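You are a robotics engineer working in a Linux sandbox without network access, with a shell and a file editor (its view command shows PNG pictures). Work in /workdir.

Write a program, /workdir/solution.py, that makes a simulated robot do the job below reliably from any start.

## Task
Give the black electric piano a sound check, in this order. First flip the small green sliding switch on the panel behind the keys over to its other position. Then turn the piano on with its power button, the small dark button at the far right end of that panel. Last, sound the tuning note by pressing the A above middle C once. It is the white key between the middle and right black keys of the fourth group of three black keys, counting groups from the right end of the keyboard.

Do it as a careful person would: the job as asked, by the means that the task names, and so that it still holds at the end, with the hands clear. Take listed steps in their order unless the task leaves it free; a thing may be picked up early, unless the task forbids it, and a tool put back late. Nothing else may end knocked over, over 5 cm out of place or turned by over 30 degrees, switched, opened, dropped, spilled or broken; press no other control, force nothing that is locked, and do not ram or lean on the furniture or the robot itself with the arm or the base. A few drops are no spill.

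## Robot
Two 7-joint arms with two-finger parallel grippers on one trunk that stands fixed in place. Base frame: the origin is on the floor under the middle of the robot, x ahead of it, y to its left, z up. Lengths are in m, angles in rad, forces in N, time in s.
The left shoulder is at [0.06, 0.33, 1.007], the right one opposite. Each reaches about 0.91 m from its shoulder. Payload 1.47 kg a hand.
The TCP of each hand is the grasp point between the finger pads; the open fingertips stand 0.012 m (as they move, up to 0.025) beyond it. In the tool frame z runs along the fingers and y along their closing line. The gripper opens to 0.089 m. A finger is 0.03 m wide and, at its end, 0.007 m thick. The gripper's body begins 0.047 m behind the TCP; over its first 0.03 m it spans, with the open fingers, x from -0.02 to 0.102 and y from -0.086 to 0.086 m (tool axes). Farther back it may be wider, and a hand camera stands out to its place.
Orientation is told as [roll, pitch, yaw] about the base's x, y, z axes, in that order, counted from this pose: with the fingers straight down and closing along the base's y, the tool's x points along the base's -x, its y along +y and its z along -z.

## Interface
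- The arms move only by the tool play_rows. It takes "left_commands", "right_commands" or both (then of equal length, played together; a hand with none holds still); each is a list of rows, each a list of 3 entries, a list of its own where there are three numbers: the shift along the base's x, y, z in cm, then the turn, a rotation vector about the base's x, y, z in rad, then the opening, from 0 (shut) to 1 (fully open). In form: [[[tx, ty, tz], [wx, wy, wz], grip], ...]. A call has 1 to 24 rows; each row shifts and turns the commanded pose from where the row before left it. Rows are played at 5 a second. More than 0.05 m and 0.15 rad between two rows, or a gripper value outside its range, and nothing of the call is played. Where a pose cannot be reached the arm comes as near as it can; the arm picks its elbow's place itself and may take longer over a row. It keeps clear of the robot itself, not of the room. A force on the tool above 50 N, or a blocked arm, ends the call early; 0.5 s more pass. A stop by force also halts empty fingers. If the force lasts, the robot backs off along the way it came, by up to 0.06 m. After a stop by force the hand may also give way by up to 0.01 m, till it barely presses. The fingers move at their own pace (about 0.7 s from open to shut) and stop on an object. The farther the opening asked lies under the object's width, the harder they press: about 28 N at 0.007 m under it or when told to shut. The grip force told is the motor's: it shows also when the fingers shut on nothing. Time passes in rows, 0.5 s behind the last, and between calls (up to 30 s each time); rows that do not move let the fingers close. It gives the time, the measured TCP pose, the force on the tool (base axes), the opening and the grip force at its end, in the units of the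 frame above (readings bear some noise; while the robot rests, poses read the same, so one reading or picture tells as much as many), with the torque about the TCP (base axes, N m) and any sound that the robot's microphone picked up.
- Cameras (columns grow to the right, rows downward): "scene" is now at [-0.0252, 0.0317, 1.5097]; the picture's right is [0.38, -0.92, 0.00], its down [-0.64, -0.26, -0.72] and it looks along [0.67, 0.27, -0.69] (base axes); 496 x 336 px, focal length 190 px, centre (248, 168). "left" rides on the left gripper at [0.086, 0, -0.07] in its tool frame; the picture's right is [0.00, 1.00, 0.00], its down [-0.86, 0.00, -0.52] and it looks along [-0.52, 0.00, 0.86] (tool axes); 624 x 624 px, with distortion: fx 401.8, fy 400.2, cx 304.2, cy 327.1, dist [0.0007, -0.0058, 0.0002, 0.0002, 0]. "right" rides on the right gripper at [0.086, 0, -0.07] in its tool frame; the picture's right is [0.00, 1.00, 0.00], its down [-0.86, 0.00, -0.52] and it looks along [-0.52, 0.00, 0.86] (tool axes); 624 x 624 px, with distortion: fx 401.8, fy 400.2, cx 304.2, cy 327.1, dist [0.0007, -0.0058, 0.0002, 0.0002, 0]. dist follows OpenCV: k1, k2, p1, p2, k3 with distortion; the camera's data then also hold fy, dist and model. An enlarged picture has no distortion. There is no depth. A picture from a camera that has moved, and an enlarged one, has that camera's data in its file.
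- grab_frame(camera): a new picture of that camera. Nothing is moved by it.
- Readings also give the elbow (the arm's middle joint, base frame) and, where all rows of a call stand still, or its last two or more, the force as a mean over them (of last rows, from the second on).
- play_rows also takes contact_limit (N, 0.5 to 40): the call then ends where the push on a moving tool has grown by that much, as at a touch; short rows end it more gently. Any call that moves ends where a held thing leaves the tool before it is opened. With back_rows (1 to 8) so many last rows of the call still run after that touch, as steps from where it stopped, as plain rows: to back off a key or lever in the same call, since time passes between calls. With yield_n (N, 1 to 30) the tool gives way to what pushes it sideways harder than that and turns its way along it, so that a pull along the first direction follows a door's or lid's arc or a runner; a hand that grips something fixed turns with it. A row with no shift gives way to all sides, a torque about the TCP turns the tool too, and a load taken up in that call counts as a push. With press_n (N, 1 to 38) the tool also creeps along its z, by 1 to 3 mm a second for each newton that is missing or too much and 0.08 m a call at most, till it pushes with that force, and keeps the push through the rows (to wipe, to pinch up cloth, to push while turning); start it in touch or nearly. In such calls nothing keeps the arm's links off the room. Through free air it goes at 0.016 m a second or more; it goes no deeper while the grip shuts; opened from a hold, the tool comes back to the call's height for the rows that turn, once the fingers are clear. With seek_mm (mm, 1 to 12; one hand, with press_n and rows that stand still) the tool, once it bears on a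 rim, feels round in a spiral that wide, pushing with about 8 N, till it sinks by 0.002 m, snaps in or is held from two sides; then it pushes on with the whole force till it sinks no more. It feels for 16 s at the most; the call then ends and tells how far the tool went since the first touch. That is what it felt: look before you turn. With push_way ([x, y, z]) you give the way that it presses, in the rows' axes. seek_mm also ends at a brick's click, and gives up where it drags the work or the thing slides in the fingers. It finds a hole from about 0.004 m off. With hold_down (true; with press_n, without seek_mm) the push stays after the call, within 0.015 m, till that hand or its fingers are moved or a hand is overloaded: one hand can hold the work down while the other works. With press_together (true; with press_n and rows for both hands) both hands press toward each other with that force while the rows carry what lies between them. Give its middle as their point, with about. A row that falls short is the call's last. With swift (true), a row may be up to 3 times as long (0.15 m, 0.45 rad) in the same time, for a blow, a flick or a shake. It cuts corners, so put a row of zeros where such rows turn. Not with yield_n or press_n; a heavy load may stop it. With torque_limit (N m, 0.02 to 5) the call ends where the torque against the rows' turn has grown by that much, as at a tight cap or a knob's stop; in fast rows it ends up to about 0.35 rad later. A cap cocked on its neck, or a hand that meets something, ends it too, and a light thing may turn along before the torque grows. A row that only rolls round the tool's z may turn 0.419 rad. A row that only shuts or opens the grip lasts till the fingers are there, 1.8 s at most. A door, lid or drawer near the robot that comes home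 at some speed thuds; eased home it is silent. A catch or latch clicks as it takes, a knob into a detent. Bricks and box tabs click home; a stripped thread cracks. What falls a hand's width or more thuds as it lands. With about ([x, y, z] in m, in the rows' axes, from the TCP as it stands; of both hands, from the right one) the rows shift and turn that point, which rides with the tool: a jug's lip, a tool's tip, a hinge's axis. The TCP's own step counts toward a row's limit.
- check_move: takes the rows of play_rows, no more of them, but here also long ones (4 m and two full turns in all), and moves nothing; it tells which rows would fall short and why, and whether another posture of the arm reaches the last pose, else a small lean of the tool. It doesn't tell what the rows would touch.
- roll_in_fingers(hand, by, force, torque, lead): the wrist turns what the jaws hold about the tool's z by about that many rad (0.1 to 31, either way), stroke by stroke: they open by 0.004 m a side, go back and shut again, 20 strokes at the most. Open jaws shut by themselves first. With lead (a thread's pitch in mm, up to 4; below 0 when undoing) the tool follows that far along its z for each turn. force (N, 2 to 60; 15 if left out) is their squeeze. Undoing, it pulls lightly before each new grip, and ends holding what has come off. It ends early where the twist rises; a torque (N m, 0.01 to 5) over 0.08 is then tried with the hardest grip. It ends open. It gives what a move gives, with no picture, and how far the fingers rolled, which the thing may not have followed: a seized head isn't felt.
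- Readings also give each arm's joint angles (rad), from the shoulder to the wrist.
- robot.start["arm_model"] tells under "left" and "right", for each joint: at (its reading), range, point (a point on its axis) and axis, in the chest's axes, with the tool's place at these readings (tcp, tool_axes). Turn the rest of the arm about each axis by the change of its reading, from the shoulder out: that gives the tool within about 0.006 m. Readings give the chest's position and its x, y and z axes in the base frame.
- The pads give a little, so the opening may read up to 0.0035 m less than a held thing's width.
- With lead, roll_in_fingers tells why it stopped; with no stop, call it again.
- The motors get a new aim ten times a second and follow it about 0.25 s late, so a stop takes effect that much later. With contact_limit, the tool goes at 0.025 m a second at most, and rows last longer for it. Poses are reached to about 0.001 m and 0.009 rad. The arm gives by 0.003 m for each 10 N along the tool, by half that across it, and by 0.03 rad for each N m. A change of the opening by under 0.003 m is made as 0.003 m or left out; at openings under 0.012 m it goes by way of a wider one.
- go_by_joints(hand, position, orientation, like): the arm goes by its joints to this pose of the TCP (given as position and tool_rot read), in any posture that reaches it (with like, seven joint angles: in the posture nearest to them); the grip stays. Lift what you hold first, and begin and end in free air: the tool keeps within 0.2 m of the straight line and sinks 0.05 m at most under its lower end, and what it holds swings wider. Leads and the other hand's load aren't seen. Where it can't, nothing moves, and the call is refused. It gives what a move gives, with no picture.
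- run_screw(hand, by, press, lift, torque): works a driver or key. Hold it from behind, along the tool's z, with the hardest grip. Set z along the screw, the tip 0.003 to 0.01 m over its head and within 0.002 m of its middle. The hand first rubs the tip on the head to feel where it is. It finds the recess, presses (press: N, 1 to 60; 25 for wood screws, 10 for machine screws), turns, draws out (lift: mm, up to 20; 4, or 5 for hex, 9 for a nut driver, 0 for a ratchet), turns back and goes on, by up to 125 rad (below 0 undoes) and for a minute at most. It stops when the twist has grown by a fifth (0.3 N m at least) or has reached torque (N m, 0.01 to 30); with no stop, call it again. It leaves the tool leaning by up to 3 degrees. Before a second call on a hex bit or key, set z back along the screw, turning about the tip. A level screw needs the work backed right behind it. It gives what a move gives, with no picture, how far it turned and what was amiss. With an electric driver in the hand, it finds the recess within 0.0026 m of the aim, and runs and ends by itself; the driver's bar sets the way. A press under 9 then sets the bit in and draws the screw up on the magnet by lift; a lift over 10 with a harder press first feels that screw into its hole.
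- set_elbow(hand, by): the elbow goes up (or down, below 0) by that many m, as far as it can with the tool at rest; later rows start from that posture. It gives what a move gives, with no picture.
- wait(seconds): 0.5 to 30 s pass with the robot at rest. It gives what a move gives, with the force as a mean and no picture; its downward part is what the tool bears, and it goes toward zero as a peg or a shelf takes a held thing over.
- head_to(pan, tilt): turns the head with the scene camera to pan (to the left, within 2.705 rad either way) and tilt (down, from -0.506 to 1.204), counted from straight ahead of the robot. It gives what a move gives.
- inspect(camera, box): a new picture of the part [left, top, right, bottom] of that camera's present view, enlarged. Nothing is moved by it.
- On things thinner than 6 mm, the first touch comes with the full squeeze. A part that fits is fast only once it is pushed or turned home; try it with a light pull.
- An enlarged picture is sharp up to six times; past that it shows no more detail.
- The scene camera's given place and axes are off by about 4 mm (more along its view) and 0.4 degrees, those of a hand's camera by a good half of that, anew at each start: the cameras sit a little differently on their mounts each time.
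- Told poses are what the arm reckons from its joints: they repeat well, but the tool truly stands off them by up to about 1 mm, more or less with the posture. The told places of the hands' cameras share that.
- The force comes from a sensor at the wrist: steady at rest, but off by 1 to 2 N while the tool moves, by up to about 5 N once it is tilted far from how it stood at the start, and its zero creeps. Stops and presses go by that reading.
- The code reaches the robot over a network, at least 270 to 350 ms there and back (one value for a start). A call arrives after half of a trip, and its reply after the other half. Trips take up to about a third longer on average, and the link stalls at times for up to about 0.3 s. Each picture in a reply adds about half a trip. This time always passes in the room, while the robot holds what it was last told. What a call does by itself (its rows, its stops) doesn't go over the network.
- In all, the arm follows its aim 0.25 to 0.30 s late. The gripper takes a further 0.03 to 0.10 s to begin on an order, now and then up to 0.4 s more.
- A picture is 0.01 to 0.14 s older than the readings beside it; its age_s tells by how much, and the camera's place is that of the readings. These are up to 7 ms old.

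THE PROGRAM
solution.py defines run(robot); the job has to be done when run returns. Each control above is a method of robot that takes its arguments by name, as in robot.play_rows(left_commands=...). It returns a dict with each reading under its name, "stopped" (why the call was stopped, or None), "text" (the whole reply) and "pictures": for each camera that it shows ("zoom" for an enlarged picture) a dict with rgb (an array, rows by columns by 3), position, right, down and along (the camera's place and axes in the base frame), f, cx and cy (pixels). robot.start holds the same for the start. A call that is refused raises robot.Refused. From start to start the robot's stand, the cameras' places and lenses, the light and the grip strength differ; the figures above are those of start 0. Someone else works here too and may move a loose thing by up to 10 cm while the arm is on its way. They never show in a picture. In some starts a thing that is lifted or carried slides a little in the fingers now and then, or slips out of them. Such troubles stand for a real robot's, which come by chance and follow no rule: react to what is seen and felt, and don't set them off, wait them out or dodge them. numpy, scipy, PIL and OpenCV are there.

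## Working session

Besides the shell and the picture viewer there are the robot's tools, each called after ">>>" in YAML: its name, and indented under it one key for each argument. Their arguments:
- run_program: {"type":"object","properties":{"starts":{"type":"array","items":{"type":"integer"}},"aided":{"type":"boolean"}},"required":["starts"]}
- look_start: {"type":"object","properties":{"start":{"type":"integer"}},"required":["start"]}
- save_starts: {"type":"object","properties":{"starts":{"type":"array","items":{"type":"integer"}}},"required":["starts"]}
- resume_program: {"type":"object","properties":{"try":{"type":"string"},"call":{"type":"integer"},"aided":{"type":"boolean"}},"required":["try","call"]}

Start 0 reads:
clock: 0.0
left_position: [0.2886, 0.2646, 1.2225]
left_tool_rot: [0.0, 0.0, 0.0]
left_contact_force: [0.0, 0.0, 0.0]
left_torque: [0.0, 0.0, 0.0]
left_width: 0.0889
left_finger_force: 0.1
left_joint angles: [1.058, -0.719, -0.353, 1.822, -0.251, 1.995, -2.461]
left_elbow: [-0.001, 0.4749, 1.2599]
right_position: [0.4112, -0.5229, 1.1668]
right_tool_rot: [0.0, -0.002, 0.0]
right_contact_force: [0.0, 0.0, 0.0]
right_torque: [0.0, 0.0, 0.0]
right_width: 0.0889
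right_finger_force: 0.0
right_joint angles: [-1.239, -0.265, 0.597, 1.684, 0.15, 1.676, 2.499]
right_elbow: [0.077, -0.2881, 1.3011]
chest position: [0.0002, -0.0, 1.0069]
chest axes: [[1.0, 0.0, 0.0], [0.0, 1.0, 0.0], [0.0, 0.0, 1.0]]
head pan, tilt: [0.391, 0.766]
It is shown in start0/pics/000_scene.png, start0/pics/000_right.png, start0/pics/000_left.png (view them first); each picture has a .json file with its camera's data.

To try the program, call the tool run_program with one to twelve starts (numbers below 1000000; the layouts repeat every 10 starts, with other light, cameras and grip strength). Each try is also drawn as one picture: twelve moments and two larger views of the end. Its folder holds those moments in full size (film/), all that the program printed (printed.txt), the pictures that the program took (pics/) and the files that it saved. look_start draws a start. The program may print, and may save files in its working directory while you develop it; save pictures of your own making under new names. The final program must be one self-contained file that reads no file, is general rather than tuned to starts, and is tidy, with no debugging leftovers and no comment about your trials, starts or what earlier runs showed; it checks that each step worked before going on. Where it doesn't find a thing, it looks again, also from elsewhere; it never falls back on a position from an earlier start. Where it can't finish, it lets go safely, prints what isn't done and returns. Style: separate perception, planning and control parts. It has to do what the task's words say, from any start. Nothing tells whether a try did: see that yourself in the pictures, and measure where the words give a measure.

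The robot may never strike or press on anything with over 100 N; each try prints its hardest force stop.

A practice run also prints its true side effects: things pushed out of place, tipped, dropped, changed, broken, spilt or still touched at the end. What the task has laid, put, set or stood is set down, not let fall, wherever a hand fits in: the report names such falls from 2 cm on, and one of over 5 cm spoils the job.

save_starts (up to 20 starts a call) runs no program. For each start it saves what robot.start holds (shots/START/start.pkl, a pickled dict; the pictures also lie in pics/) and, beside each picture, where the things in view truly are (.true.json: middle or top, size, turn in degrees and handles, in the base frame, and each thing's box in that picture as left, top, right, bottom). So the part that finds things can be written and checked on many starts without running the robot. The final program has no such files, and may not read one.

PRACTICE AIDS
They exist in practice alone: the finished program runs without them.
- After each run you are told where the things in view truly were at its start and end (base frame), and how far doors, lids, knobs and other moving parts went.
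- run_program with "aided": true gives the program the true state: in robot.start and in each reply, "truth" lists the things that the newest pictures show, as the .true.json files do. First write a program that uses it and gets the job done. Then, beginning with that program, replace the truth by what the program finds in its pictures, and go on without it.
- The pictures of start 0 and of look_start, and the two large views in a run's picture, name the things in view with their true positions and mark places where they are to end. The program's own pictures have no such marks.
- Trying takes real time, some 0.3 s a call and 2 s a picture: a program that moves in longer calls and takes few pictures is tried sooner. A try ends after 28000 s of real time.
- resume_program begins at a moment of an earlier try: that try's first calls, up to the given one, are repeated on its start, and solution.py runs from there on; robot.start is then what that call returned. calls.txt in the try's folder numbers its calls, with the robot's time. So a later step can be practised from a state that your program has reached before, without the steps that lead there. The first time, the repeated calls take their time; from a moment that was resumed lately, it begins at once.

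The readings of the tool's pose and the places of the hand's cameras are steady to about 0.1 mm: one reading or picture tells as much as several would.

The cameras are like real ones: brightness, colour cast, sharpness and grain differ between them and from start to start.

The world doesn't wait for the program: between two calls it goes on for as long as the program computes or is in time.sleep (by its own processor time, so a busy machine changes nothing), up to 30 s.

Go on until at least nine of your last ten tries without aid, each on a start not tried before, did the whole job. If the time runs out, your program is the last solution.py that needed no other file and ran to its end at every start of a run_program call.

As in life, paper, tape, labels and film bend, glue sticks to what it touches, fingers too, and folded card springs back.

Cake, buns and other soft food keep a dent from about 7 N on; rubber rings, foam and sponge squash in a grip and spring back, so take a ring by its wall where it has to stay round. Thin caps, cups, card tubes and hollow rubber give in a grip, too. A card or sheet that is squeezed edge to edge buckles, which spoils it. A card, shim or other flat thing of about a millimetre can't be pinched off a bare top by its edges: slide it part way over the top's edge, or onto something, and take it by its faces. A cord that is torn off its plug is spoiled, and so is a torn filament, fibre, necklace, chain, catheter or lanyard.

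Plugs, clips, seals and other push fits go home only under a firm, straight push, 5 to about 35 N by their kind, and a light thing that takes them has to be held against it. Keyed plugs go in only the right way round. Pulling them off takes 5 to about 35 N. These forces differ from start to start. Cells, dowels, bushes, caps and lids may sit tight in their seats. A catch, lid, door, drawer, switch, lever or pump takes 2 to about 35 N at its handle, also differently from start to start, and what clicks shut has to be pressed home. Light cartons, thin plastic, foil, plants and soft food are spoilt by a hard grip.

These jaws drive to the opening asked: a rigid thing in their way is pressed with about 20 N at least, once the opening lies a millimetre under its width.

```bash
cd /workdir; ls -laR . | head -50; cat start0/pics/*.json
```

```text
.:
total 16
drwxr-xr-x  4 agent agent 4096 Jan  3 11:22 .
drwxr-xr-x 22 root  root  4096 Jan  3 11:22 ..
drwxr-xr-x  2 agent agent 4096 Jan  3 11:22 pics
drwxr-xr-x  3 agent agent 4096 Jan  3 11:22 start0

./pics:
total 8
drwxr-xr-x 2 agent agent 4096 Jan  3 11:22 .
drwxr-xr-x 4 agent agent 4096 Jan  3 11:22 ..

./start0:
total 12
drwxr-xr-x 3 agent agent 4096 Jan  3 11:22 .
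drwxr-xr-x 4 agent agent 4096 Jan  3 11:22 ..
drwxr-xr-x 2 agent agent 4096 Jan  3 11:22 pics

./start0/pics:
total 1280
drwxr-xr-x 2 agent agent   4096 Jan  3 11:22 .
drwxr-xr-x 3 agent agent   4096 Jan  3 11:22 ..
-rw-r--r-- 1 agent agent    273 Jan  1  1970 000_left.json
-rw-r--r-- 1 agent agent 456180 Jan  1  1970 000_left.png
-rw-r--r-- 1 agent agent    269 Jan  1  1970 000_right.json
-rw-r--r-- 1 agent agent 550775 Jan  1  1970 000_right.png
-rw-r--r-- 1 agent agent    199 Jan  1  1970 000_scene.json
-rw-r--r-- 1 agent agent 276433 Jan  1  1970 000_scene.png
{"position": [0.2027, 0.2656, 1.293], "right": [0.0024, 1.0, 0.0008], "down": [0.8558, -0.0025, 0.5173], "along": [0.5173, -0.0005, -0.8558], "f": 401.8, "cx": 304.2, "cy": 327.1, "fy": 400.2, "dist": [0.0007, -0.0058, 0.0002, 0.0002, 0], "model": "radial", "age_s": 0.047}{"position": [0.325, -0.522, 1.238], "right": [0.0011, 1.0, 0.0009], "down": [0.8548, -0.0014, 0.519], "along": [0.519, 0.0002, -0.8548], "f": 401.8, "cx": 304.2, "cy": 327.1, "fy": 400.2, "dist": [0.0007, -0.0058, 0.0002, 0.0002, 0], "model": "radial", "age_s": 0.029}{"position": [-0.0252, 0.0317, 1.5097], "right": [0.3817, -0.9243, 0.0], "down": [-0.6413, -0.2648, -0.7202], "along": [0.6656, 0.2749, -0.6938], "f": 190.4, "cx": 248.0, "cy": 168.0, "age_s": 0.039}
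```

View /workdir/start0/pics/000_scene.png

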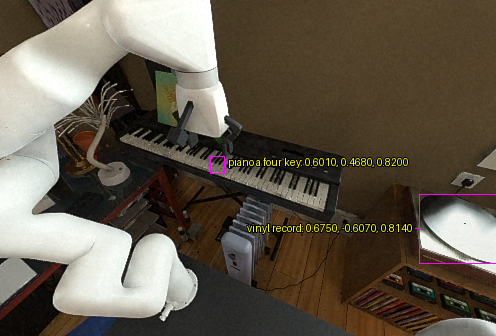

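View /workdir/start0/pics/000_right.png

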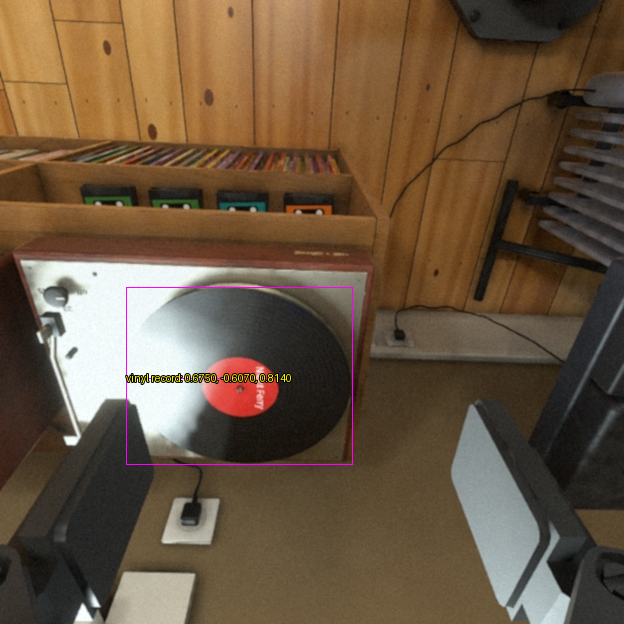

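View /workdir/start0/pics/000_left.png

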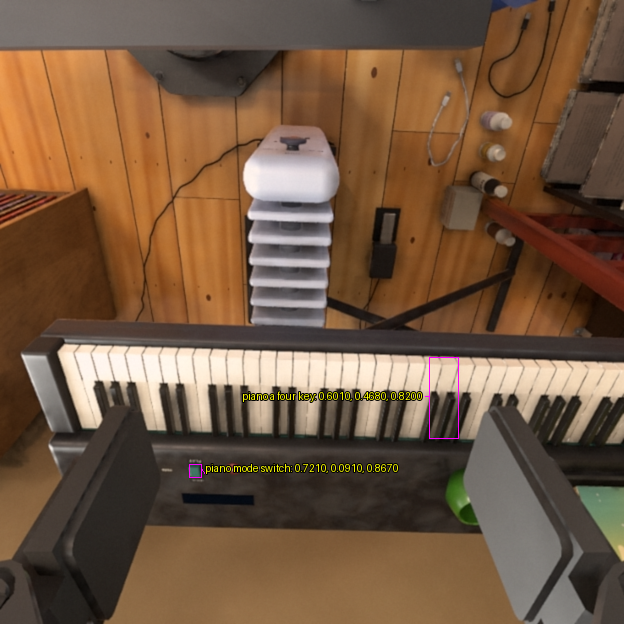

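>>> save_starts:
  starts: [0,1,2,3,4,5,6,7,8,9,10,11,12,13,14,15,16,17,18,19]

```text
shots/0: start.pkl, pics/000_scene.true.json, pics/000_right.true.json, pics/000_left.true.json
shots/1: start.pkl, pics/000_scene.true.json, pics/000_right.true.json, pics/000_left.true.json
shots/2: start.pkl, pics/000_scene.true.json, pics/000_right.true.json, pics/000_left.true.json
shots/3: start.pkl, pics/000_scene.true.json, pics/000_right.true.json, pics/000_left.true.json
shots/4: start.pkl, pics/000_scene.true.json, pics/000_right.true.json, pics/000_left.true.json
shots/5: start.pkl, pics/000_scene.true.json, pics/000_right.true.json, pics/000_left.true.json
shots/6: start.pkl, pics/000_scene.true.json, pics/000_right.true.json, pics/000_left.true.json
shots/7: start.pkl, pics/000_scene.true.json, pics/000_right.true.json, pics/000_left.true.json
shots/8: start.pkl, pics/000_scene.true.json, pics/000_right.true.json, pics/000_left.true.json
shots/9: start.pkl, pics/000_scene.true.json, pics/000_right.true.json, pics/000_left.true.json
shots/10: start.pkl, pics/000_scene.true.json, pics/000_right.true.json, pics/000_left.true.json
shots/11: start.pkl, pics/000_scene.true.json, pics/000_right.true.json, pics/000_left.true.json
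shots/12: start.pkl, pics/000_scene.true.json, pics/000_right.true.json, pics/000_left.true.json
shots/13: start.pkl, pics/000_scene.true.json, pics/000_right.true.json, pics/000_left.true.json
shots/14: start.pkl, pics/000_scene.true.json, pics/000_right.true.json, pics/000_left.true.json
shots/15: start.pkl, pics/000_scene.true.json, pics/000_right.true.json, pics/000_left.true.json
shots/16: start.pkl, pics/000_scene.true.json, pics/000_right.true.json, pics/000_left.true.json
shots/17: start.pkl, pics/000_scene.true.json, pics/000_right.true.json, pics/000_left.true.json
shots/18: start.pkl, pics/000_scene.true.json, pics/000_right.true.json, pics/000_left.true.json
shots/19: start.pkl, pics/000_scene.true.json, pics/000_right.true.json, pics/000_left.true.json
```

```bash
cd /workdir; ls -R shots | head -40; nproc; free -g; python -c "import cv2, scipy, numpy; print(cv2.__version__, scipy.__version__, numpy.__version__)"
```

```text
shots:
0
1
10
11
12
13
14
15
16
17
18
19
2
3
4
5
6
7
8
9

shots/0:
pics
start.pkl

shots/0/pics:
000_left.json
000_left.png
000_left.true.json
000_right.json
000_right.png
000_right.true.json
000_scene.json
000_scene.png
000_scene.true.json

shots/1:
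pics
start.pkl
2
               total        used        free      shared  buff/cache   available
Mem:               3           0           3           0           0           3
Swap:              0           0           0
4.12.0 1.16.1 2.3.5
```

```bash
cd /workdir; cat shots/0/pics/000_left.true.json; echo; cat shots/0/pics/000_scene.true.json; echo; python -c "
import pickle,pprint
d=pickle.load(open('shots/0/start.pkl','rb'))
for k,v in d.items():
    if k=='pictures':
        for c,p in v.items(): print(c,{a:(b.shape if hasattr(b,'shape') and a=='rgb' else b) for a,b in p.items()})
    else: print(k); pprint.pprint(v,width=200)
"
python - <<'E'
import json,glob,pickle
for s in range(20):
    d=pickle.load(open(f'shots/{s}/start.pkl','rb'))
    T={}
    for f in glob.glob(f'shots/{s}/pics/*.true.json'):
        j=json.load(open(f))
        if s==1: print(j)
    print(s,d['left_position'],d['left_tool_rot'],d['right_position'],d['right_tool_rot'],[v for k,v in d.items() if 'head' in k or 'chest p' in k])
E
```

```text
{"time_s": 0.0, "things": [{"name": "piano mode switch", "centre": [0.721, 0.091, 0.867], "handles": [[0.721, 0.091, 0.869]], "moves": "slides", "axis": [1.0, -0.04, 0.0], "now": 0.0, "shut_open": [0.0, 0.012], "box": [189, 464, 201, 477]}, {"name": "piano a four key", "centre": [0.601, 0.468, 0.82], "handles": [[0.566, 0.469, 0.83]], "moves": "turns", "axis": [-0.04, -1.0, 0.0], "pivot": [0.841, 0.447, 0.82], "now": -0.0, "shut_open": [0.0, 2.0], "box": [429, 357, 458, 438]}, {"name": "vinyl record", "centre": [0.675, -0.607, 0.814], "size": [0.3, 0.3, 0.002], "yaw": -2.0, "tilt": 0, "foot_top_z": [0.813, 0.815]}]}
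{"time_s": 0.0, "things": [{"name": "piano mode switch", "centre": [0.721, 0.091, 0.867], "handles": [[0.721, 0.091, 0.869]], "moves": "slides", "axis": [1.0, -0.04, 0.0], "now": 0.0, "shut_open": [0.0, 0.012]}, {"name": "piano a four key", "centre": [0.601, 0.468, 0.82], "handles": [[0.566, 0.469, 0.83]], "moves": "turns", "axis": [-0.04, -1.0, 0.0], "pivot": [0.841, 0.447, 0.82], "now": -0.0, "shut_open": [0.0, 2.0], "box": [210, 156, 224, 173]}, {"name": "vinyl record", "centre": [0.675, -0.607, 0.814], "size": [0.3, 0.3, 0.002], "yaw": -2.0, "tilt": 0, "foot_top_z": [0.813, 0.815], "box": [419, 194, 496, 263]}]}
stopped
None
text
('clock: 0.0\n'
 'left_position: [0.2886, 0.2646, 1.2225]\n'
 'left_tool_rot: [0.0, 0.0, 0.0]\n'
 'left_contact_force: [0.0, 0.0, 0.0]\n'
 'left_torque: [0.0, 0.0, 0.0]\n'
 'left_width: 0.0889\n'
 'left_finger_force: 0.1\n'
 'left_joint angles: [1.058, -0.719, -0.353, 1.822, -0.251, 1.995, -2.461]\n'
 'left_elbow: [-0.001, 0.4749, 1.2599]\n'
 'right_position: [0.4112, -0.5229, 1.1668]\n'
 'right_tool_rot: [0.0, -0.002, 0.0]\n'
 'right_contact_force: [0.0, 0.0, 0.0]\n'
 'right_torque: [0.0, 0.0, 0.0]\n'
 'right_width: 0.0889\n'
 'right_finger_force: 0.0\n'
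 'right_joint angles: [-1.239, -0.265, 0.597, 1.684, 0.15, 1.676, 2.499]\n'
 'right_elbow: [0.077, -0.2881, 1.3011]\n'
 'chest position: [0.0002, -0.0, 1.0069]\n'
 'chest axes: [[1.0, 0.0, 0.0], [0.0, 1.0, 0.0], [0.0, 0.0, 1.0]]\n'
 'head pan, tilt: [0.391, 0.766]')
clock
0.0
left_position
[0.2886, 0.2646, 1.2225]
left_tool_rot
[0.0, 0.0, 0.0]
left_contact_force
[0.0, 0.0, 0.0]
left_torque
[0.0, 0.0, 0.0]
left_width
0.0889
left_finger_force
0.1
left_joint angles
[1.058, -0.719, -0.353, 1.822, -0.251, 1.995, -2.461]
left_elbow
[-0.001, 0.4749, 1.2599]
right_position
[0.4112, -0.5229, 1.1668]
right_tool_rot
[0.0, -0.002, 0.0]
right_contact_force
[0.0, 0.0, 0.0]
right_torque
[0.0, 0.0, 0.0]
right_width
0.0889
right_finger_force
0.0
right_joint angles
[-1.239, -0.265, 0.597, 1.684, 0.15, 1.676, 2.499]
right_elbow
[0.077, -0.2881, 1.3011]
chest position
[0.0002, -0.0, 1.0069]
chest axes
[[1.0, 0.0, 0.0], [0.0, 1.0, 0.0], [0.0, 0.0, 1.0]]
head pan, tilt
[0.391, 0.766]
scene {'position': array([-0.0252,  0.0317,  1.5097]), 'right': array([ 0.3817, -0.9243,  0.    ]), 'down': array([-0.6413, -0.2648, -0.7202]), 'along': array([ 0.6656,  0.2749, -0.6938]), 'f': 190.4, 'cx': 248.0, 'cy': 168.0, 'age_s': 0.039, 'rgb': (336, 496, 3)}
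right {'position': array([ 0.325, -0.522,  1.238]), 'right': array([1.1e-03, 1.0e+00, 9.0e-04]), 'down': array([ 0.8548, -0.0014,  0.519 ]), 'along': array([ 5.190e-01,  2.000e-04, -8.548e-01]), 'f': 401.8, 'cx': 304.2, 'cy': 327.1, 'fy': 400.2, 'dist': array([ 0.0007, -0.0058,  0.0002,  0.0002,  0.    ]), 'model': 'radial', 'age_s': 0.029, 'rgb': (624, 624, 3)}
left {'position': array([0.2027, 0.2656, 1.293 ]), 'right': array([2.4e-03, 1.0e+00, 8.0e-04]), 'down': array([ 0.8558, -0.0025,  0.5173]), 'along': array([ 5.173e-01, -5.000e-04, -8.558e-01]), 'f': 401.8, 'cx': 304.2, 'cy': 327.1, 'fy': 400.2, 'dist': array([ 0.0007, -0.0058,  0.0002,  0.0002,  0.    ]), 'model': 'radial', 'age_s': 0.047, 'rgb': (624, 624, 3)}
arm_model
{'left': {'at': [1.0568, -0.71942, -0.35186, 1.8223, -0.25133, 1.99561, -2.46004],
          'axis': [[0.0, 0.0, -1.0], [0.8708, 0.4917, 0.0], [0.324, -0.5738, -0.7522], [0.69, 0.6873, -0.2271], [-0.7075, 0.5743, -0.4119], [0.6304, 0.7763, -0.0004], [0.0005, 0.0002, 1.0]],
          'point': [[0.06, 0.33, 0.0], [0.06, 0.33, 0.0], [-0.0349, 0.4981, 0.2204], [-0.0009, 0.4747, 0.2529], [0.2296, 0.3125, 0.4623], [0.2296, 0.3125, 0.4623], [0.2885, 0.2646, 0.3653]],
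          'range': [[-3.05433, 3.05433], [-2.02458, 2.05949], [-3.05433, 3.05433], [-0.05236, 3.15905], [-3.05433, 3.05433], [-1.65806, 3.10669], [-3.05433, 3.05433]],
          'slides': [False, False, False, False, False, False, False],
          'tcp': [0.2884, 0.2646, 0.2155],
          'tool_axes': [[-1.0, 0.0005, 0.0005], [0.0006, 1.0, -0.0002], [-0.0005, -0.0002, -1.0]]},
 'right': {'at': [-1.23883, -0.26459, 0.5976, 1.68372, 0.14975, 1.67569, 2.49931],
           'axis': [[0.0, 0.0, 1.0], [0.9454, 0.3258, 0.0], [-0.0852, 0.2472, 0.9652], [0.6046, 0.7828, -0.1471], [0.7965, -0.5952, 0.1059], [0.5985, 0.8011, 0.0013], [0.0018, 0.0002, -1.0]],
           'point': [[0.06, -0.33, 0.0], [0.06, -0.33, 0.0], [0.035, -0.2576, 0.2828], [0.0766, -0.2876, 0.2942], [0.3498, -0.4774, 0.4067], [0.3498, -0.4774, 0.4067], [0.4109, -0.5228, 0.3097]],
           'range': [[-3.05433, 3.05433], [-2.02458, 2.05949], [-3.05433, 3.05433], [-0.05236, 3.15905], [-3.05433, 3.05433], [-1.65806, 3.10669], [-3.05433, 3.05433]],
           'slides': [False, False, False, False, False, False, False],
           'tcp': [0.4111, -0.5228, 0.16],
           'tool_axes': [[-1.0, -0.0006, -0.0018], [-0.0006, 1.0, 0.0002], [0.0018, 0.0002, -1.0]]}}
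0 [0.2886, 0.2646, 1.2225] [0.0, 0.0, 0.0] [0.4112, -0.5229, 1.1668] [0.0, -0.002, 0.0] [[0.0002, -0.0, 1.0069], [0.391, 0.766]]
{'time_s': 0.0, 'things': [{'name': 'piano mode switch', 'centre': [0.792, 0.085, 0.867], 'handles': [[0.792, 0.085, 0.869]], 'moves': 'slides', 'axis': [1.0, -0.03, 0.0], 'now': 0.0, 'shut_open': [0.0, 0.012]}, {'name': 'piano power button', 'centre': [0.783, -0.065, 0.864], 'handles': [[0.783, -0.065, 0.866]], 'moves': 'slides', 'axis': [0.0, 0.0, -1.0], 'now': -0.0, 'shut_open': [0.0, 0.002]}, {'name': 'piano a four key', 'centre': [0.67, 0.46, 0.82], 'handles': [[0.635, 0.462, 0.83]], 'moves': 'turns', 'axis': [-0.03, -1.0, 0.0], 'pivot': [0.91, 0.44, 0.82], 'now': -0.0, 'shut_open': [0.0, 2.0], 'box': [149, 179, 166, 206]}, {'name': 'piano d six key', 'centre': [0.662, 0.226, 0.82], 'handles': [[0.627, 0.227, 0.83]], 'moves': 'turns', 'axis': [-0.03, -1.0, 0.0], 'pivot': [0.902, 0.205, 0.82], 'now': -0.0, 'shut_open': [0.0, 2.0], 'box': [207, 184, 220, 213]}, {'name': 'piano a five key', 'centre': [0.665, 0.296, 0.82], 'handles': [[0.629, 0.297, 0.83]], 'moves': 'turns', 'axis': [-0.03, -1.0, 0.0], 'pivot': [0.905, 0.276, 0.82], 'now': -0.0, 'shut_open': [0.0, 2.0], 'box': [189, 182, 204, 211]}, {'name': 'piano g five key', 'centre': [0.665, 0.32, 0.82], 'handles': [[0.63, 0.321, 0.83]], 'moves': 'turns', 'axis': [-0.03, -1.0, 0.0], 'pivot': [0.905, 0.299, 0.82], 'now': -0.0, 'shut_open': [0.0, 2.0], 'box': [184, 181, 198, 210]}, {'name': 'piano c six key', 'centre': [0.671, 0.251, 0.82], 'handles': [[0.627, 0.25, 0.83]], 'moves': 'turns', 'axis': [-0.03, -1.0, 0.0], 'pivot': [0.903, 0.229, 0.82], 'now': -0.0, 'shut_open': [0.0, 2.0], 'box': [201, 183, 215, 212]}, {'name': 'piano b five key', 'centre': [0.672, 0.271, 0.82], 'handles': [[0.628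, 0.274, 0.83]], 'moves': 'turns', 'axis': [-0.03, -1.0, 0.0], 'pivot': [0.904, 0.252, 0.82], 'now': -0.0, 'shut_open': [0.0, 2.0], 'box': [195, 183, 212, 211]}, {'name': 'piano e six key', 'centre': [0.669, 0.2, 0.82], 'handles': [[0.626, 0.203, 0.83]], 'moves': 'turns', 'axis': [-0.03, -1.0, 0.0], 'pivot': [0.901, 0.182, 0.82], 'now': -0.0, 'shut_open': [0.0, 2.0], 'box': [213, 184, 228, 214]}, {'name': 'piano g six key', 'centre': [0.66, 0.155, 0.82], 'handles': [[0.624, 0.156, 0.83]], 'moves': 'turns', 'axis': [-0.03, -1.0, 0.0], 'pivot': [0.9, 0.135, 0.82], 'now': -0.0, 'shut_open': [0.0, 2.0], 'box': [226, 186, 237, 215]}, {'name': 'piano f six key', 'centre': [0.669, 0.18, 0.82], 'handles': [[0.625, 0.18, 0.83]], 'moves': 'turns', 'axis': [-0.03, -1.0, 0.0], 'pivot': [0.9, 0.158, 0.82], 'now': -0.0, 'shut_open': [0.0, 2.0], 'box': [219, 185, 231, 214]}, {'name': 'piano f five key', 'centre': [0.674, 0.345, 0.82], 'handles': [[0.631, 0.344, 0.83]], 'moves': 'turns', 'axis': [-0.03, -1.0, 0.0], 'pivot': [0.906, 0.323, 0.82], 'now': -0.0, 'shut_open': [0.0, 2.0], 'box': [178, 181, 193, 209]}, {'name': 'piano e five key', 'centre': [0.675, 0.364, 0.82], 'handles': [[0.632, 0.368, 0.83]], 'moves': 'turns', 'axis': [-0.03, -1.0, 0.0], 'pivot': [0.907, 0.346, 0.82], 'now': -0.0, 'shut_open': [0.0, 2.0], 'box': [172, 180, 190, 208]}, {'name': 'piano a six key', 'centre': [0.659, 0.132, 0.82], 'handles': [[0.623, 0.133, 0.83]], 'moves': 'turns', 'axis': [-0.03, -1.0, 0.0], 'pivot': [0.899, 0.112, 0.82], 'now': -0.0, 'shut_open': [0.0, 2.0], 'box': [232, 186, 243, 216]}, {'name': 'piano d five key', 'centre': [0.668, 0.39, 0.82], 'handles': [[0.632, 0.391, 0.83]], 'moves': 'turns', 'axis': [-0.03, -1.0, 0.0], 'pivot': [0.908, 0.37, 0.82], 'now': -0.0, 'shut_open': [0.0, 2.0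], 'box': [166, 180, 182, 208]}]}
{'time_s': 0.0, 'things': [{'name': 'piano mode switch', 'centre': [0.792, 0.085, 0.867], 'handles': [[0.792, 0.085, 0.869]], 'moves': 'slides', 'axis': [1.0, -0.03, 0.0], 'now': 0.0, 'shut_open': [0.0, 0.012]}, {'name': 'piano power button', 'centre': [0.783, -0.065, 0.864], 'handles': [[0.783, -0.065, 0.866]], 'moves': 'slides', 'axis': [0.0, 0.0, -1.0], 'now': -0.0, 'shut_open': [0.0, 0.002], 'box': [612, 439, 629, 451]}, {'name': 'piano a four key', 'centre': [0.67, 0.46, 0.82], 'handles': [[0.635, 0.462, 0.83]], 'moves': 'turns', 'axis': [-0.03, -1.0, 0.0], 'pivot': [0.91, 0.44, 0.82], 'now': -0.0, 'shut_open': [0.0, 2.0]}, {'name': 'piano d six key', 'centre': [0.662, 0.226, 0.82], 'handles': [[0.627, 0.227, 0.83]], 'moves': 'turns', 'axis': [-0.03, -1.0, 0.0], 'pivot': [0.902, 0.205, 0.82], 'now': -0.0, 'shut_open': [0.0, 2.0]}, {'name': 'piano a five key', 'centre': [0.665, 0.296, 0.82], 'handles': [[0.629, 0.297, 0.83]], 'moves': 'turns', 'axis': [-0.03, -1.0, 0.0], 'pivot': [0.905, 0.276, 0.82], 'now': -0.0, 'shut_open': [0.0, 2.0]}, {'name': 'piano g five key', 'centre': [0.665, 0.32, 0.82], 'handles': [[0.63, 0.321, 0.83]], 'moves': 'turns', 'axis': [-0.03, -1.0, 0.0], 'pivot': [0.905, 0.299, 0.82], 'now': -0.0, 'shut_open': [0.0, 2.0]}, {'name': 'piano c six key', 'centre': [0.671, 0.251, 0.82], 'handles': [[0.627, 0.25, 0.83]], 'moves': 'turns', 'axis': [-0.03, -1.0, 0.0], 'pivot': [0.903, 0.229, 0.82], 'now': -0.0, 'shut_open': [0.0, 2.0]}, {'name': 'piano b five key', 'centre': [0.672, 0.271, 0.82], 'handles': [[0.628, 0.274, 0.83]], 'moves': 'turns', 'axis': [-0.03, -1.0, 0.0], 'pivot': [0.904, 0.252, 0.82], 'now': -0.0, 'shut_open': [0.0, 2.0]}, {'name': 'piano e six key', 'centre': [0.669, 0.2, 0.82], 'handles': [[0.626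, 0.203, 0.83]], 'moves': 'turns', 'axis': [-0.03, -1.0, 0.0], 'pivot': [0.901, 0.182, 0.82], 'now': -0.0, 'shut_open': [0.0, 2.0]}, {'name': 'piano g six key', 'centre': [0.66, 0.155, 0.82], 'handles': [[0.624, 0.156, 0.83]], 'moves': 'turns', 'axis': [-0.03, -1.0, 0.0], 'pivot': [0.9, 0.135, 0.82], 'now': -0.0, 'shut_open': [0.0, 2.0]}, {'name': 'piano f six key', 'centre': [0.669, 0.18, 0.82], 'handles': [[0.625, 0.18, 0.83]], 'moves': 'turns', 'axis': [-0.03, -1.0, 0.0], 'pivot': [0.9, 0.158, 0.82], 'now': -0.0, 'shut_open': [0.0, 2.0]}, {'name': 'piano f five key', 'centre': [0.674, 0.345, 0.82], 'handles': [[0.631, 0.344, 0.83]], 'moves': 'turns', 'axis': [-0.03, -1.0, 0.0], 'pivot': [0.906, 0.323, 0.82], 'now': -0.0, 'shut_open': [0.0, 2.0]}, {'name': 'piano e five key', 'centre': [0.675, 0.364, 0.82], 'handles': [[0.632, 0.368, 0.83]], 'moves': 'turns', 'axis': [-0.03, -1.0, 0.0], 'pivot': [0.907, 0.346, 0.82], 'now': -0.0, 'shut_open': [0.0, 2.0]}, {'name': 'piano a six key', 'centre': [0.659, 0.132, 0.82], 'handles': [[0.623, 0.133, 0.83]], 'moves': 'turns', 'axis': [-0.03, -1.0, 0.0], 'pivot': [0.899, 0.112, 0.82], 'now': -0.0, 'shut_open': [0.0, 2.0]}, {'name': 'piano d five key', 'centre': [0.668, 0.39, 0.82], 'handles': [[0.632, 0.391, 0.83]], 'moves': 'turns', 'axis': [-0.03, -1.0, 0.0], 'pivot': [0.908, 0.37, 0.82], 'now': -0.0, 'shut_open': [0.0, 2.0]}]}
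{'time_s': 0.0, 'things': [{'name': 'piano mode switch', 'centre': [0.792, 0.085, 0.867], 'handles': [[0.792, 0.085, 0.869]], 'moves': 'slides', 'axis': [1.0, -0.03, 0.0], 'now': 0.0, 'shut_open': [0.0, 0.012], 'box': [162, 505, 176, 519]}, {'name': 'piano power button', 'centre': [0.783, -0.065, 0.864], 'handles': [[0.783, -0.065, 0.866]], 'moves': 'slides', 'axis': [0.0, 0.0, -1.0], 'now': -0.0, 'shut_open': [0.0, 0.002]}, {'name': 'piano a four key', 'centre': [0.67, 0.46, 0.82], 'handles': [[0.635, 0.462, 0.83]], 'moves': 'turns', 'axis': [-0.03, -1.0, 0.0], 'pivot': [0.91, 0.44, 0.82], 'now': -0.0, 'shut_open': [0.0, 2.0], 'box': [439, 383, 473, 473]}, {'name': 'piano d six key', 'centre': [0.662, 0.226, 0.82], 'handles': [[0.627, 0.227, 0.83]], 'moves': 'turns', 'axis': [-0.03, -1.0, 0.0], 'pivot': [0.902, 0.205, 0.82], 'now': -0.0, 'shut_open': [0.0, 2.0], 'box': [261, 378, 281, 469]}, {'name': 'piano a five key', 'centre': [0.665, 0.296, 0.82], 'handles': [[0.629, 0.297, 0.83]], 'moves': 'turns', 'axis': [-0.03, -1.0, 0.0], 'pivot': [0.905, 0.276, 0.82], 'now': -0.0, 'shut_open': [0.0, 2.0], 'box': [317, 379, 338, 470]}, {'name': 'piano g five key', 'centre': [0.665, 0.32, 0.82], 'handles': [[0.63, 0.321, 0.83]], 'moves': 'turns', 'axis': [-0.03, -1.0, 0.0], 'pivot': [0.905, 0.299, 0.82], 'now': -0.0, 'shut_open': [0.0, 2.0], 'box': [336, 379, 358, 470]}, {'name': 'piano c six key', 'centre': [0.671, 0.251, 0.82], 'handles': [[0.627, 0.25, 0.83]], 'moves': 'turns', 'axis': [-0.03, -1.0, 0.0], 'pivot': [0.903, 0.229, 0.82], 'now': -0.0, 'shut_open': [0.0, 2.0], 'box': [281, 378, 299, 470]}, {'name': 'piano b five key', 'centre': [0.672, 0.271, 0.82], 'handles': [[0.628, 0.274, 0.83]], 'moves': 'turns', 'axis': [-0.03, -1.0, 0.0], 'pivot': [0.904, 0.252, 0.82], 'now':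 -0.0, 'shut_open': [0.0, 2.0], 'box': [297, 379, 319, 470]}, {'name': 'piano e six key', 'centre': [0.669, 0.2, 0.82], 'handles': [[0.626, 0.203, 0.83]], 'moves': 'turns', 'axis': [-0.03, -1.0, 0.0], 'pivot': [0.901, 0.182, 0.82], 'now': -0.0, 'shut_open': [0.0, 2.0], 'box': [242, 377, 261, 469]}, {'name': 'piano g six key', 'centre': [0.66, 0.155, 0.82], 'handles': [[0.624, 0.156, 0.83]], 'moves': 'turns', 'axis': [-0.03, -1.0, 0.0], 'pivot': [0.9, 0.135, 0.82], 'now': -0.0, 'shut_open': [0.0, 2.0], 'box': [202, 376, 224, 468]}, {'name': 'piano f six key', 'centre': [0.669, 0.18, 0.82], 'handles': [[0.625, 0.18, 0.83]], 'moves': 'turns', 'axis': [-0.03, -1.0, 0.0], 'pivot': [0.9, 0.158, 0.82], 'now': -0.0, 'shut_open': [0.0, 2.0], 'box': [221, 376, 246, 468]}, {'name': 'piano f five key', 'centre': [0.674, 0.345, 0.82], 'handles': [[0.631, 0.344, 0.83]], 'moves': 'turns', 'axis': [-0.03, -1.0, 0.0], 'pivot': [0.906, 0.323, 0.82], 'now': -0.0, 'shut_open': [0.0, 2.0], 'box': [352, 380, 377, 471]}, {'name': 'piano e five key', 'centre': [0.675, 0.364, 0.82], 'handles': [[0.632, 0.368, 0.83]], 'moves': 'turns', 'axis': [-0.03, -1.0, 0.0], 'pivot': [0.907, 0.346, 0.82], 'now': -0.0, 'shut_open': [0.0, 2.0], 'box': [364, 380, 396, 471]}, {'name': 'piano a six key', 'centre': [0.659, 0.132, 0.82], 'handles': [[0.623, 0.133, 0.83]], 'moves': 'turns', 'axis': [-0.03, -1.0, 0.0], 'pivot': [0.899, 0.112, 0.82], 'now': -0.0, 'shut_open': [0.0, 2.0], 'box': [182, 375, 205, 467]}, {'name': 'piano d five key', 'centre': [0.668, 0.39, 0.82], 'handles': [[0.632, 0.391, 0.83]], 'moves': 'turns', 'axis': [-0.03, -1.0, 0.0], 'pivot': [0.908, 0.37, 0.82], 'now': -0.0, 'shut_open': [0.0, 2.0], 'box': [387, 381, 415, 472]}]}
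1 [0.375, 0.2699, 1.1363] [0.0, 0.002, 0.0] [0.4041, -0.534, 1.2159] [0.0, 0.002, 0.002] [[-0.0001, 0.0, 1.0071], [0.12, 0.651]]
2 [0.4207, 0.4251, 1.1205] [0.0, 0.0, -0.002] [0.4615, -0.033, 1.1212] [0.0, 0.0, 0.0] [[-0.0, -0.0, 1.007], [0.339, 0.826]]
3 [0.3273, 0.2137, 1.2071] [0.0, 0.0, -0.002] [0.4617, -0.0325, 1.1328] [0.0, 0.0, 0.0] [[-0.0, 0.0, 1.007], [0.33, 0.738]]
4 [0.341, 0.1926, 1.1939] [0.0, 0.0, 0.0] [0.3767, -0.1074, 1.1376] [-0.002, 0.002, -0.002] [[0.0, -0.0, 1.007], [-0.058, 0.604]]
5 [0.2954, 0.257, 1.2201] [0.003, 0.0, 0.005] [0.3174, -0.0442, 1.22] [-0.002, 0.0, 0.0] [[-0.0001, -0.0, 1.0069], [0.293, 0.702]]
6 [0.2813, 0.2722, 1.1852] [0.0, 0.003, -0.002] [0.3895, -0.0371, 1.1858] [0.0, 0.0, 0.0] [[0.0001, 0.0, 1.0072], [0.513, 0.585]]
7 [0.323, 0.3316, 1.1566] [0.0, 0.0, 0.0] [0.4323, -0.4785, 1.132] [0.0, 0.0, 0.002] [[-0.0001, -0.0001, 1.0069], [0.473, 0.464]]
8 [0.3269, 0.3275, 1.1795] [0.0, 0.0, 0.0] [0.3206, -0.0039, 1.214] [0.0, 0.0, 0.0] [[0.0001, 0.0, 1.0071], [0.524, 0.834]]
9 [0.3558, 0.2957, 1.1415] [0.0, 0.0, 0.0] [0.3776, -0.1022, 1.2139] [-0.002, 0.0, 0.0] [[0.0, 0.0001, 1.0071], [0.159, 0.67]]
10 [0.3477, 0.305, 1.1983] [0.002, 0.0, 0.0] [0.3883, -0.0497, 1.1234] [0.0, 0.0, 0.0] [[-0.0001, 0.0001, 1.007], [0.155, 0.745]]
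11 [0.3091, 0.2395, 1.219] [-0.003, 0.0, 0.0] [0.3771, -0.1074, 1.1273] [0.002, -0.002, 0.002] [[0.0001, -0.0001, 1.0071], [0.164, 0.752]]
12 [0.2943, 0.2587, 1.1898] [0.0, 0.0, 0.0] [0.4897, -0.0705, 1.127] [0.0, 0.0, 0.001] [[0.0, 0.0, 1.007], [0.162, 0.588]]
13 [0.3195, 0.2264, 1.1724] [0.0, 0.0, 0.0] [0.3792, -0.0972, 1.1732] [0.0, 0.0, -0.002] [[0.0, -0.0001, 1.0071], [0.106, 0.852]]
14 [0.3473, 0.182, 1.1483] [0.0, 0.0, 0.002] [0.3698, -0.1285, 1.2211] [0.0, 0.0, 0.0] [[-0.0002, -0.0002, 1.0072], [0.113, 0.822]]
15 [0.2914, 0.2611, 1.2255] [0.0, -0.002, 0.0] [0.3833, -0.0797, 1.2254] [0.0, 0.0, 0.0] [[0.0002, 0.0001, 1.0069], [0.215, 0.588]]
16 [0.2999, 0.2514, 1.1707] [0.0, 0.0, -0.002] [0.3916, -0.0037, 1.1515] [0.0, 0.0, -0.002] [[0.0001, 0.0, 1.007], [0.457, 0.717]]
17 [0.4314, 0.4411, 1.1689] [0.0, -0.002, 0.0] [0.3327, -0.4392, 1.2121] [0.0, 0.0, 0.0] [[-0.0, 0.0001, 1.0071], [0.347, 0.817]]
18 [0.3205, 0.334, 1.1614] [0.0, 0.0, 0.0] [0.3188, 0.0326, 1.1479] [0.002, 0.0, 0.0] [[0.0, 0.0, 1.0069], [0.525, 0.73]]
19 [0.3095, 0.2403, 1.2016] [0.002, -0.003, 0.004] [0.4038, -0.5354, 1.1728] [0.0, 0.0, 0.0] [[-0.0, -0.0, 1.0071], [0.365, 0.897]]
```

```bash
cd /workdir; python - <<'E'
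import json,glob,pickle, numpy as np, cv2
for s in range(20):
    d=pickle.load(open(f'shots/{s}/start.pkl','rb'))
    j=json.load(open(f'shots/{s}/pics/000_left.true.json'))
    T={t['name']:t for t in j['things']}
    o=[]
    for n in ['piano mode switch','piano power button','piano a four key']:
        t=T.get(n)
        o.append(None if t is None else (t['handles'][0],t['axis'],t['now'],t['shut_open']))
    print(s,o,[n for n in T if not n.startswith('piano') or 'key' not in n and n not in ('piano mode switch','piano power button')])
for g in range(4):
    rows=[]
    for s in range(g*5,g*5+5):
        d=pickle.load(open(f'shots/{s}/start.pkl','rb'))
        P=d['pictures']
        a=[cv2.resize(P['scene']['rgb'],(590,400)),cv2.resize(P['left']['rgb'][::-1,::-1],(400,400)),cv2.resize(P['right']['rgb'][::-1,::-1],(400,400))]
        rows.append(np.hstack(a))
    cv2.imwrite(f'/tmp/m{g}.png',np.vstack(rows)[:,:,::-1])
E
```

```text
0 [([0.721, 0.091, 0.869], [1.0, -0.04, 0.0], 0.0, [0.0, 0.012]), None, ([0.566, 0.469, 0.83], [-0.04, -1.0, 0.0], -0.0, [0.0, 2.0])] ['vinyl record']
1 [([0.792, 0.085, 0.869], [1.0, -0.03, 0.0], 0.0, [0.0, 0.012]), ([0.783, -0.065, 0.866], [0.0, 0.0, -1.0], -0.0, [0.0, 0.002]), ([0.635, 0.462, 0.83], [-0.03, -1.0, 0.0], -0.0, [0.0, 2.0])] []
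2 [([0.679, 0.147, 0.869], [1.0, -0.01, 0.0], 0.0, [0.0, 0.012]), ([0.674, -0.003, 0.866], [0.0, 0.0, -1.0], -0.0, [0.0, 0.002]), ([0.512, 0.519, 0.83], [-0.01, -1.0, 0.0], -0.0, [0.0, 2.0])] []
3 [([0.718, 0.091, 0.869], [1.0, -0.05, 0.0], 0.0, [0.0, 0.012]), ([0.706, -0.059, 0.866], [0.0, 0.0, -1.0], -0.0, [0.0, 0.002]), ([0.568, 0.471, 0.83], [-0.05, -1.0, 0.0], -0.0, [0.0, 2.0])] []
4 [([0.794, 0.027, 0.869], [1.0, -0.08, 0.0], 0.0, [0.0, 0.012]), ([0.778, -0.122, 0.866], [0.0, 0.0, -1.0], -0.0, [0.0, 0.002]), ([0.654, 0.41, 0.83], [-0.08, -1.0, 0.0], -0.0, [0.0, 2.0])] []
5 [([0.726, 0.084, 0.869], [1.0, -0.02, 0.0], 0.0, [0.0, 0.012]), ([0.718, -0.066, 0.866], [0.0, 0.0, -1.0], -0.0, [0.0, 0.002]), ([0.565, 0.459, 0.83], [-0.02, -1.0, 0.0], -0.0, [0.0, 2.0])] []
6 [([0.684, 0.161, 0.869], [1.0, 0.07, 0.0], 0.0, [0.0, 0.012]), ([0.691, 0.011, 0.866], [0.0, 0.0, -1.0], -0.0, [0.0, 0.002]), ([0.487, 0.519, 0.83], [0.07, -1.0, 0.0], -0.0, [0.0, 2.0])] []
7 [([0.774, 0.208, 0.869], [0.99, 0.12, 0.0], 0.0, [0.0, 0.012]), None, ([0.561, 0.557, 0.83], [0.12, -0.99, 0.0], -0.0, [0.0, 2.0])] []
8 [([0.712, 0.244, 0.869], [1.0, 0.07, 0.0], 0.0, [0.0, 0.012]), ([0.72, 0.094, 0.866], [0.0, 0.0, -1.0], -0.0, [0.0, 0.002]), ([0.515, 0.601, 0.83], [0.07, -1.0, 0.0], -0.0, [0.0, 2.0])] []
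9 [([0.711, 0.064, 0.869], [1.0, -0.07, 0.0], 0.0, [0.0, 0.012]), ([0.696, -0.086, 0.866], [0.0, 0.0, -1.0], -0.0, [0.0, 0.002]), ([0.569, 0.447, 0.83], [-0.07, -1.0, 0.0], -0.0, [0.0, 2.0])] []
10 [([0.721, 0.091, 0.869], [1.0, -0.04, 0.0], 0.0, [0.0, 0.012]), ([0.711, -0.058, 0.866], [0.0, 0.0, -1.0], -0.0, [0.0, 0.002]), ([0.566, 0.469, 0.83], [-0.04, -1.0, 0.0], -0.0, [0.0, 2.0])] []
11 [([0.792, 0.085, 0.869], [1.0, -0.03, 0.0], 0.0, [0.0, 0.012]), ([0.783, -0.065, 0.866], [0.0, 0.0, -1.0], -0.0, [0.0, 0.002]), ([0.635, 0.462, 0.83], [-0.03, -1.0, 0.0], -0.0, [0.0, 2.0])] []
12 [([0.679, 0.147, 0.869], [1.0, -0.01, 0.0], 0.0, [0.0, 0.012]), ([0.674, -0.003, 0.866], [0.0, 0.0, -1.0], -0.0, [0.0, 0.002]), ([0.512, 0.519, 0.83], [-0.01, -1.0, 0.0], -0.0, [0.0, 2.0])] ['piano volume dial']
13 [([0.718, 0.091, 0.869], [1.0, -0.05, 0.0], 0.0, [0.0, 0.012]), ([0.706, -0.059, 0.866], [0.0, 0.0, -1.0], -0.0, [0.0, 0.002]), ([0.568, 0.471, 0.83], [-0.05, -1.0, 0.0], -0.0, [0.0, 2.0])] []
14 [([0.794, 0.027, 0.869], [1.0, -0.08, 0.0], 0.0, [0.0, 0.012]), ([0.778, -0.122, 0.866], [0.0, 0.0, -1.0], -0.0, [0.0, 0.002]), ([0.654, 0.41, 0.83], [-0.08, -1.0, 0.0], -0.0, [0.0, 2.0])] []
15 [([0.726, 0.084, 0.869], [1.0, -0.03, 0.0], 0.0, [0.0, 0.012]), ([0.718, -0.066, 0.866], [0.0, 0.0, -1.0], -0.0, [0.0, 0.002]), ([0.565, 0.459, 0.83], [-0.03, -1.0, 0.0], -0.0, [0.0, 2.0])] []
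16 [([0.684, 0.161, 0.869], [1.0, 0.07, 0.0], 0.0, [0.0, 0.012]), ([0.691, 0.011, 0.866], [0.0, 0.0, -1.0], -0.0, [0.0, 0.002]), ([0.487, 0.519, 0.83], [0.07, -1.0, 0.0], -0.0, [0.0, 2.0])] []
17 [None, ([0.788, 0.059, 0.866], [0.0, 0.0, -1.0], -0.0, [0.0, 0.002]), ([0.562, 0.557, 0.83], [0.12, -0.99, 0.0], -0.0, [0.0, 2.0])] []
18 [([0.712, 0.244, 0.869], [1.0, 0.07, 0.0], 0.0, [0.0, 0.012]), ([0.72, 0.094, 0.866], [0.0, 0.0, -1.0], -0.0, [0.0, 0.002]), ([0.515, 0.601, 0.83], [0.07, -1.0, 0.0], -0.0, [0.0, 2.0])] []
19 [([0.711, 0.064, 0.869], [1.0, -0.07, 0.0], 0.0, [0.0, 0.012]), None, ([0.569, 0.447, 0.83], [-0.07, -1.0, 0.0], -0.0, [0.0, 2.0])] ['vinyl record', 'turntable platter']
```

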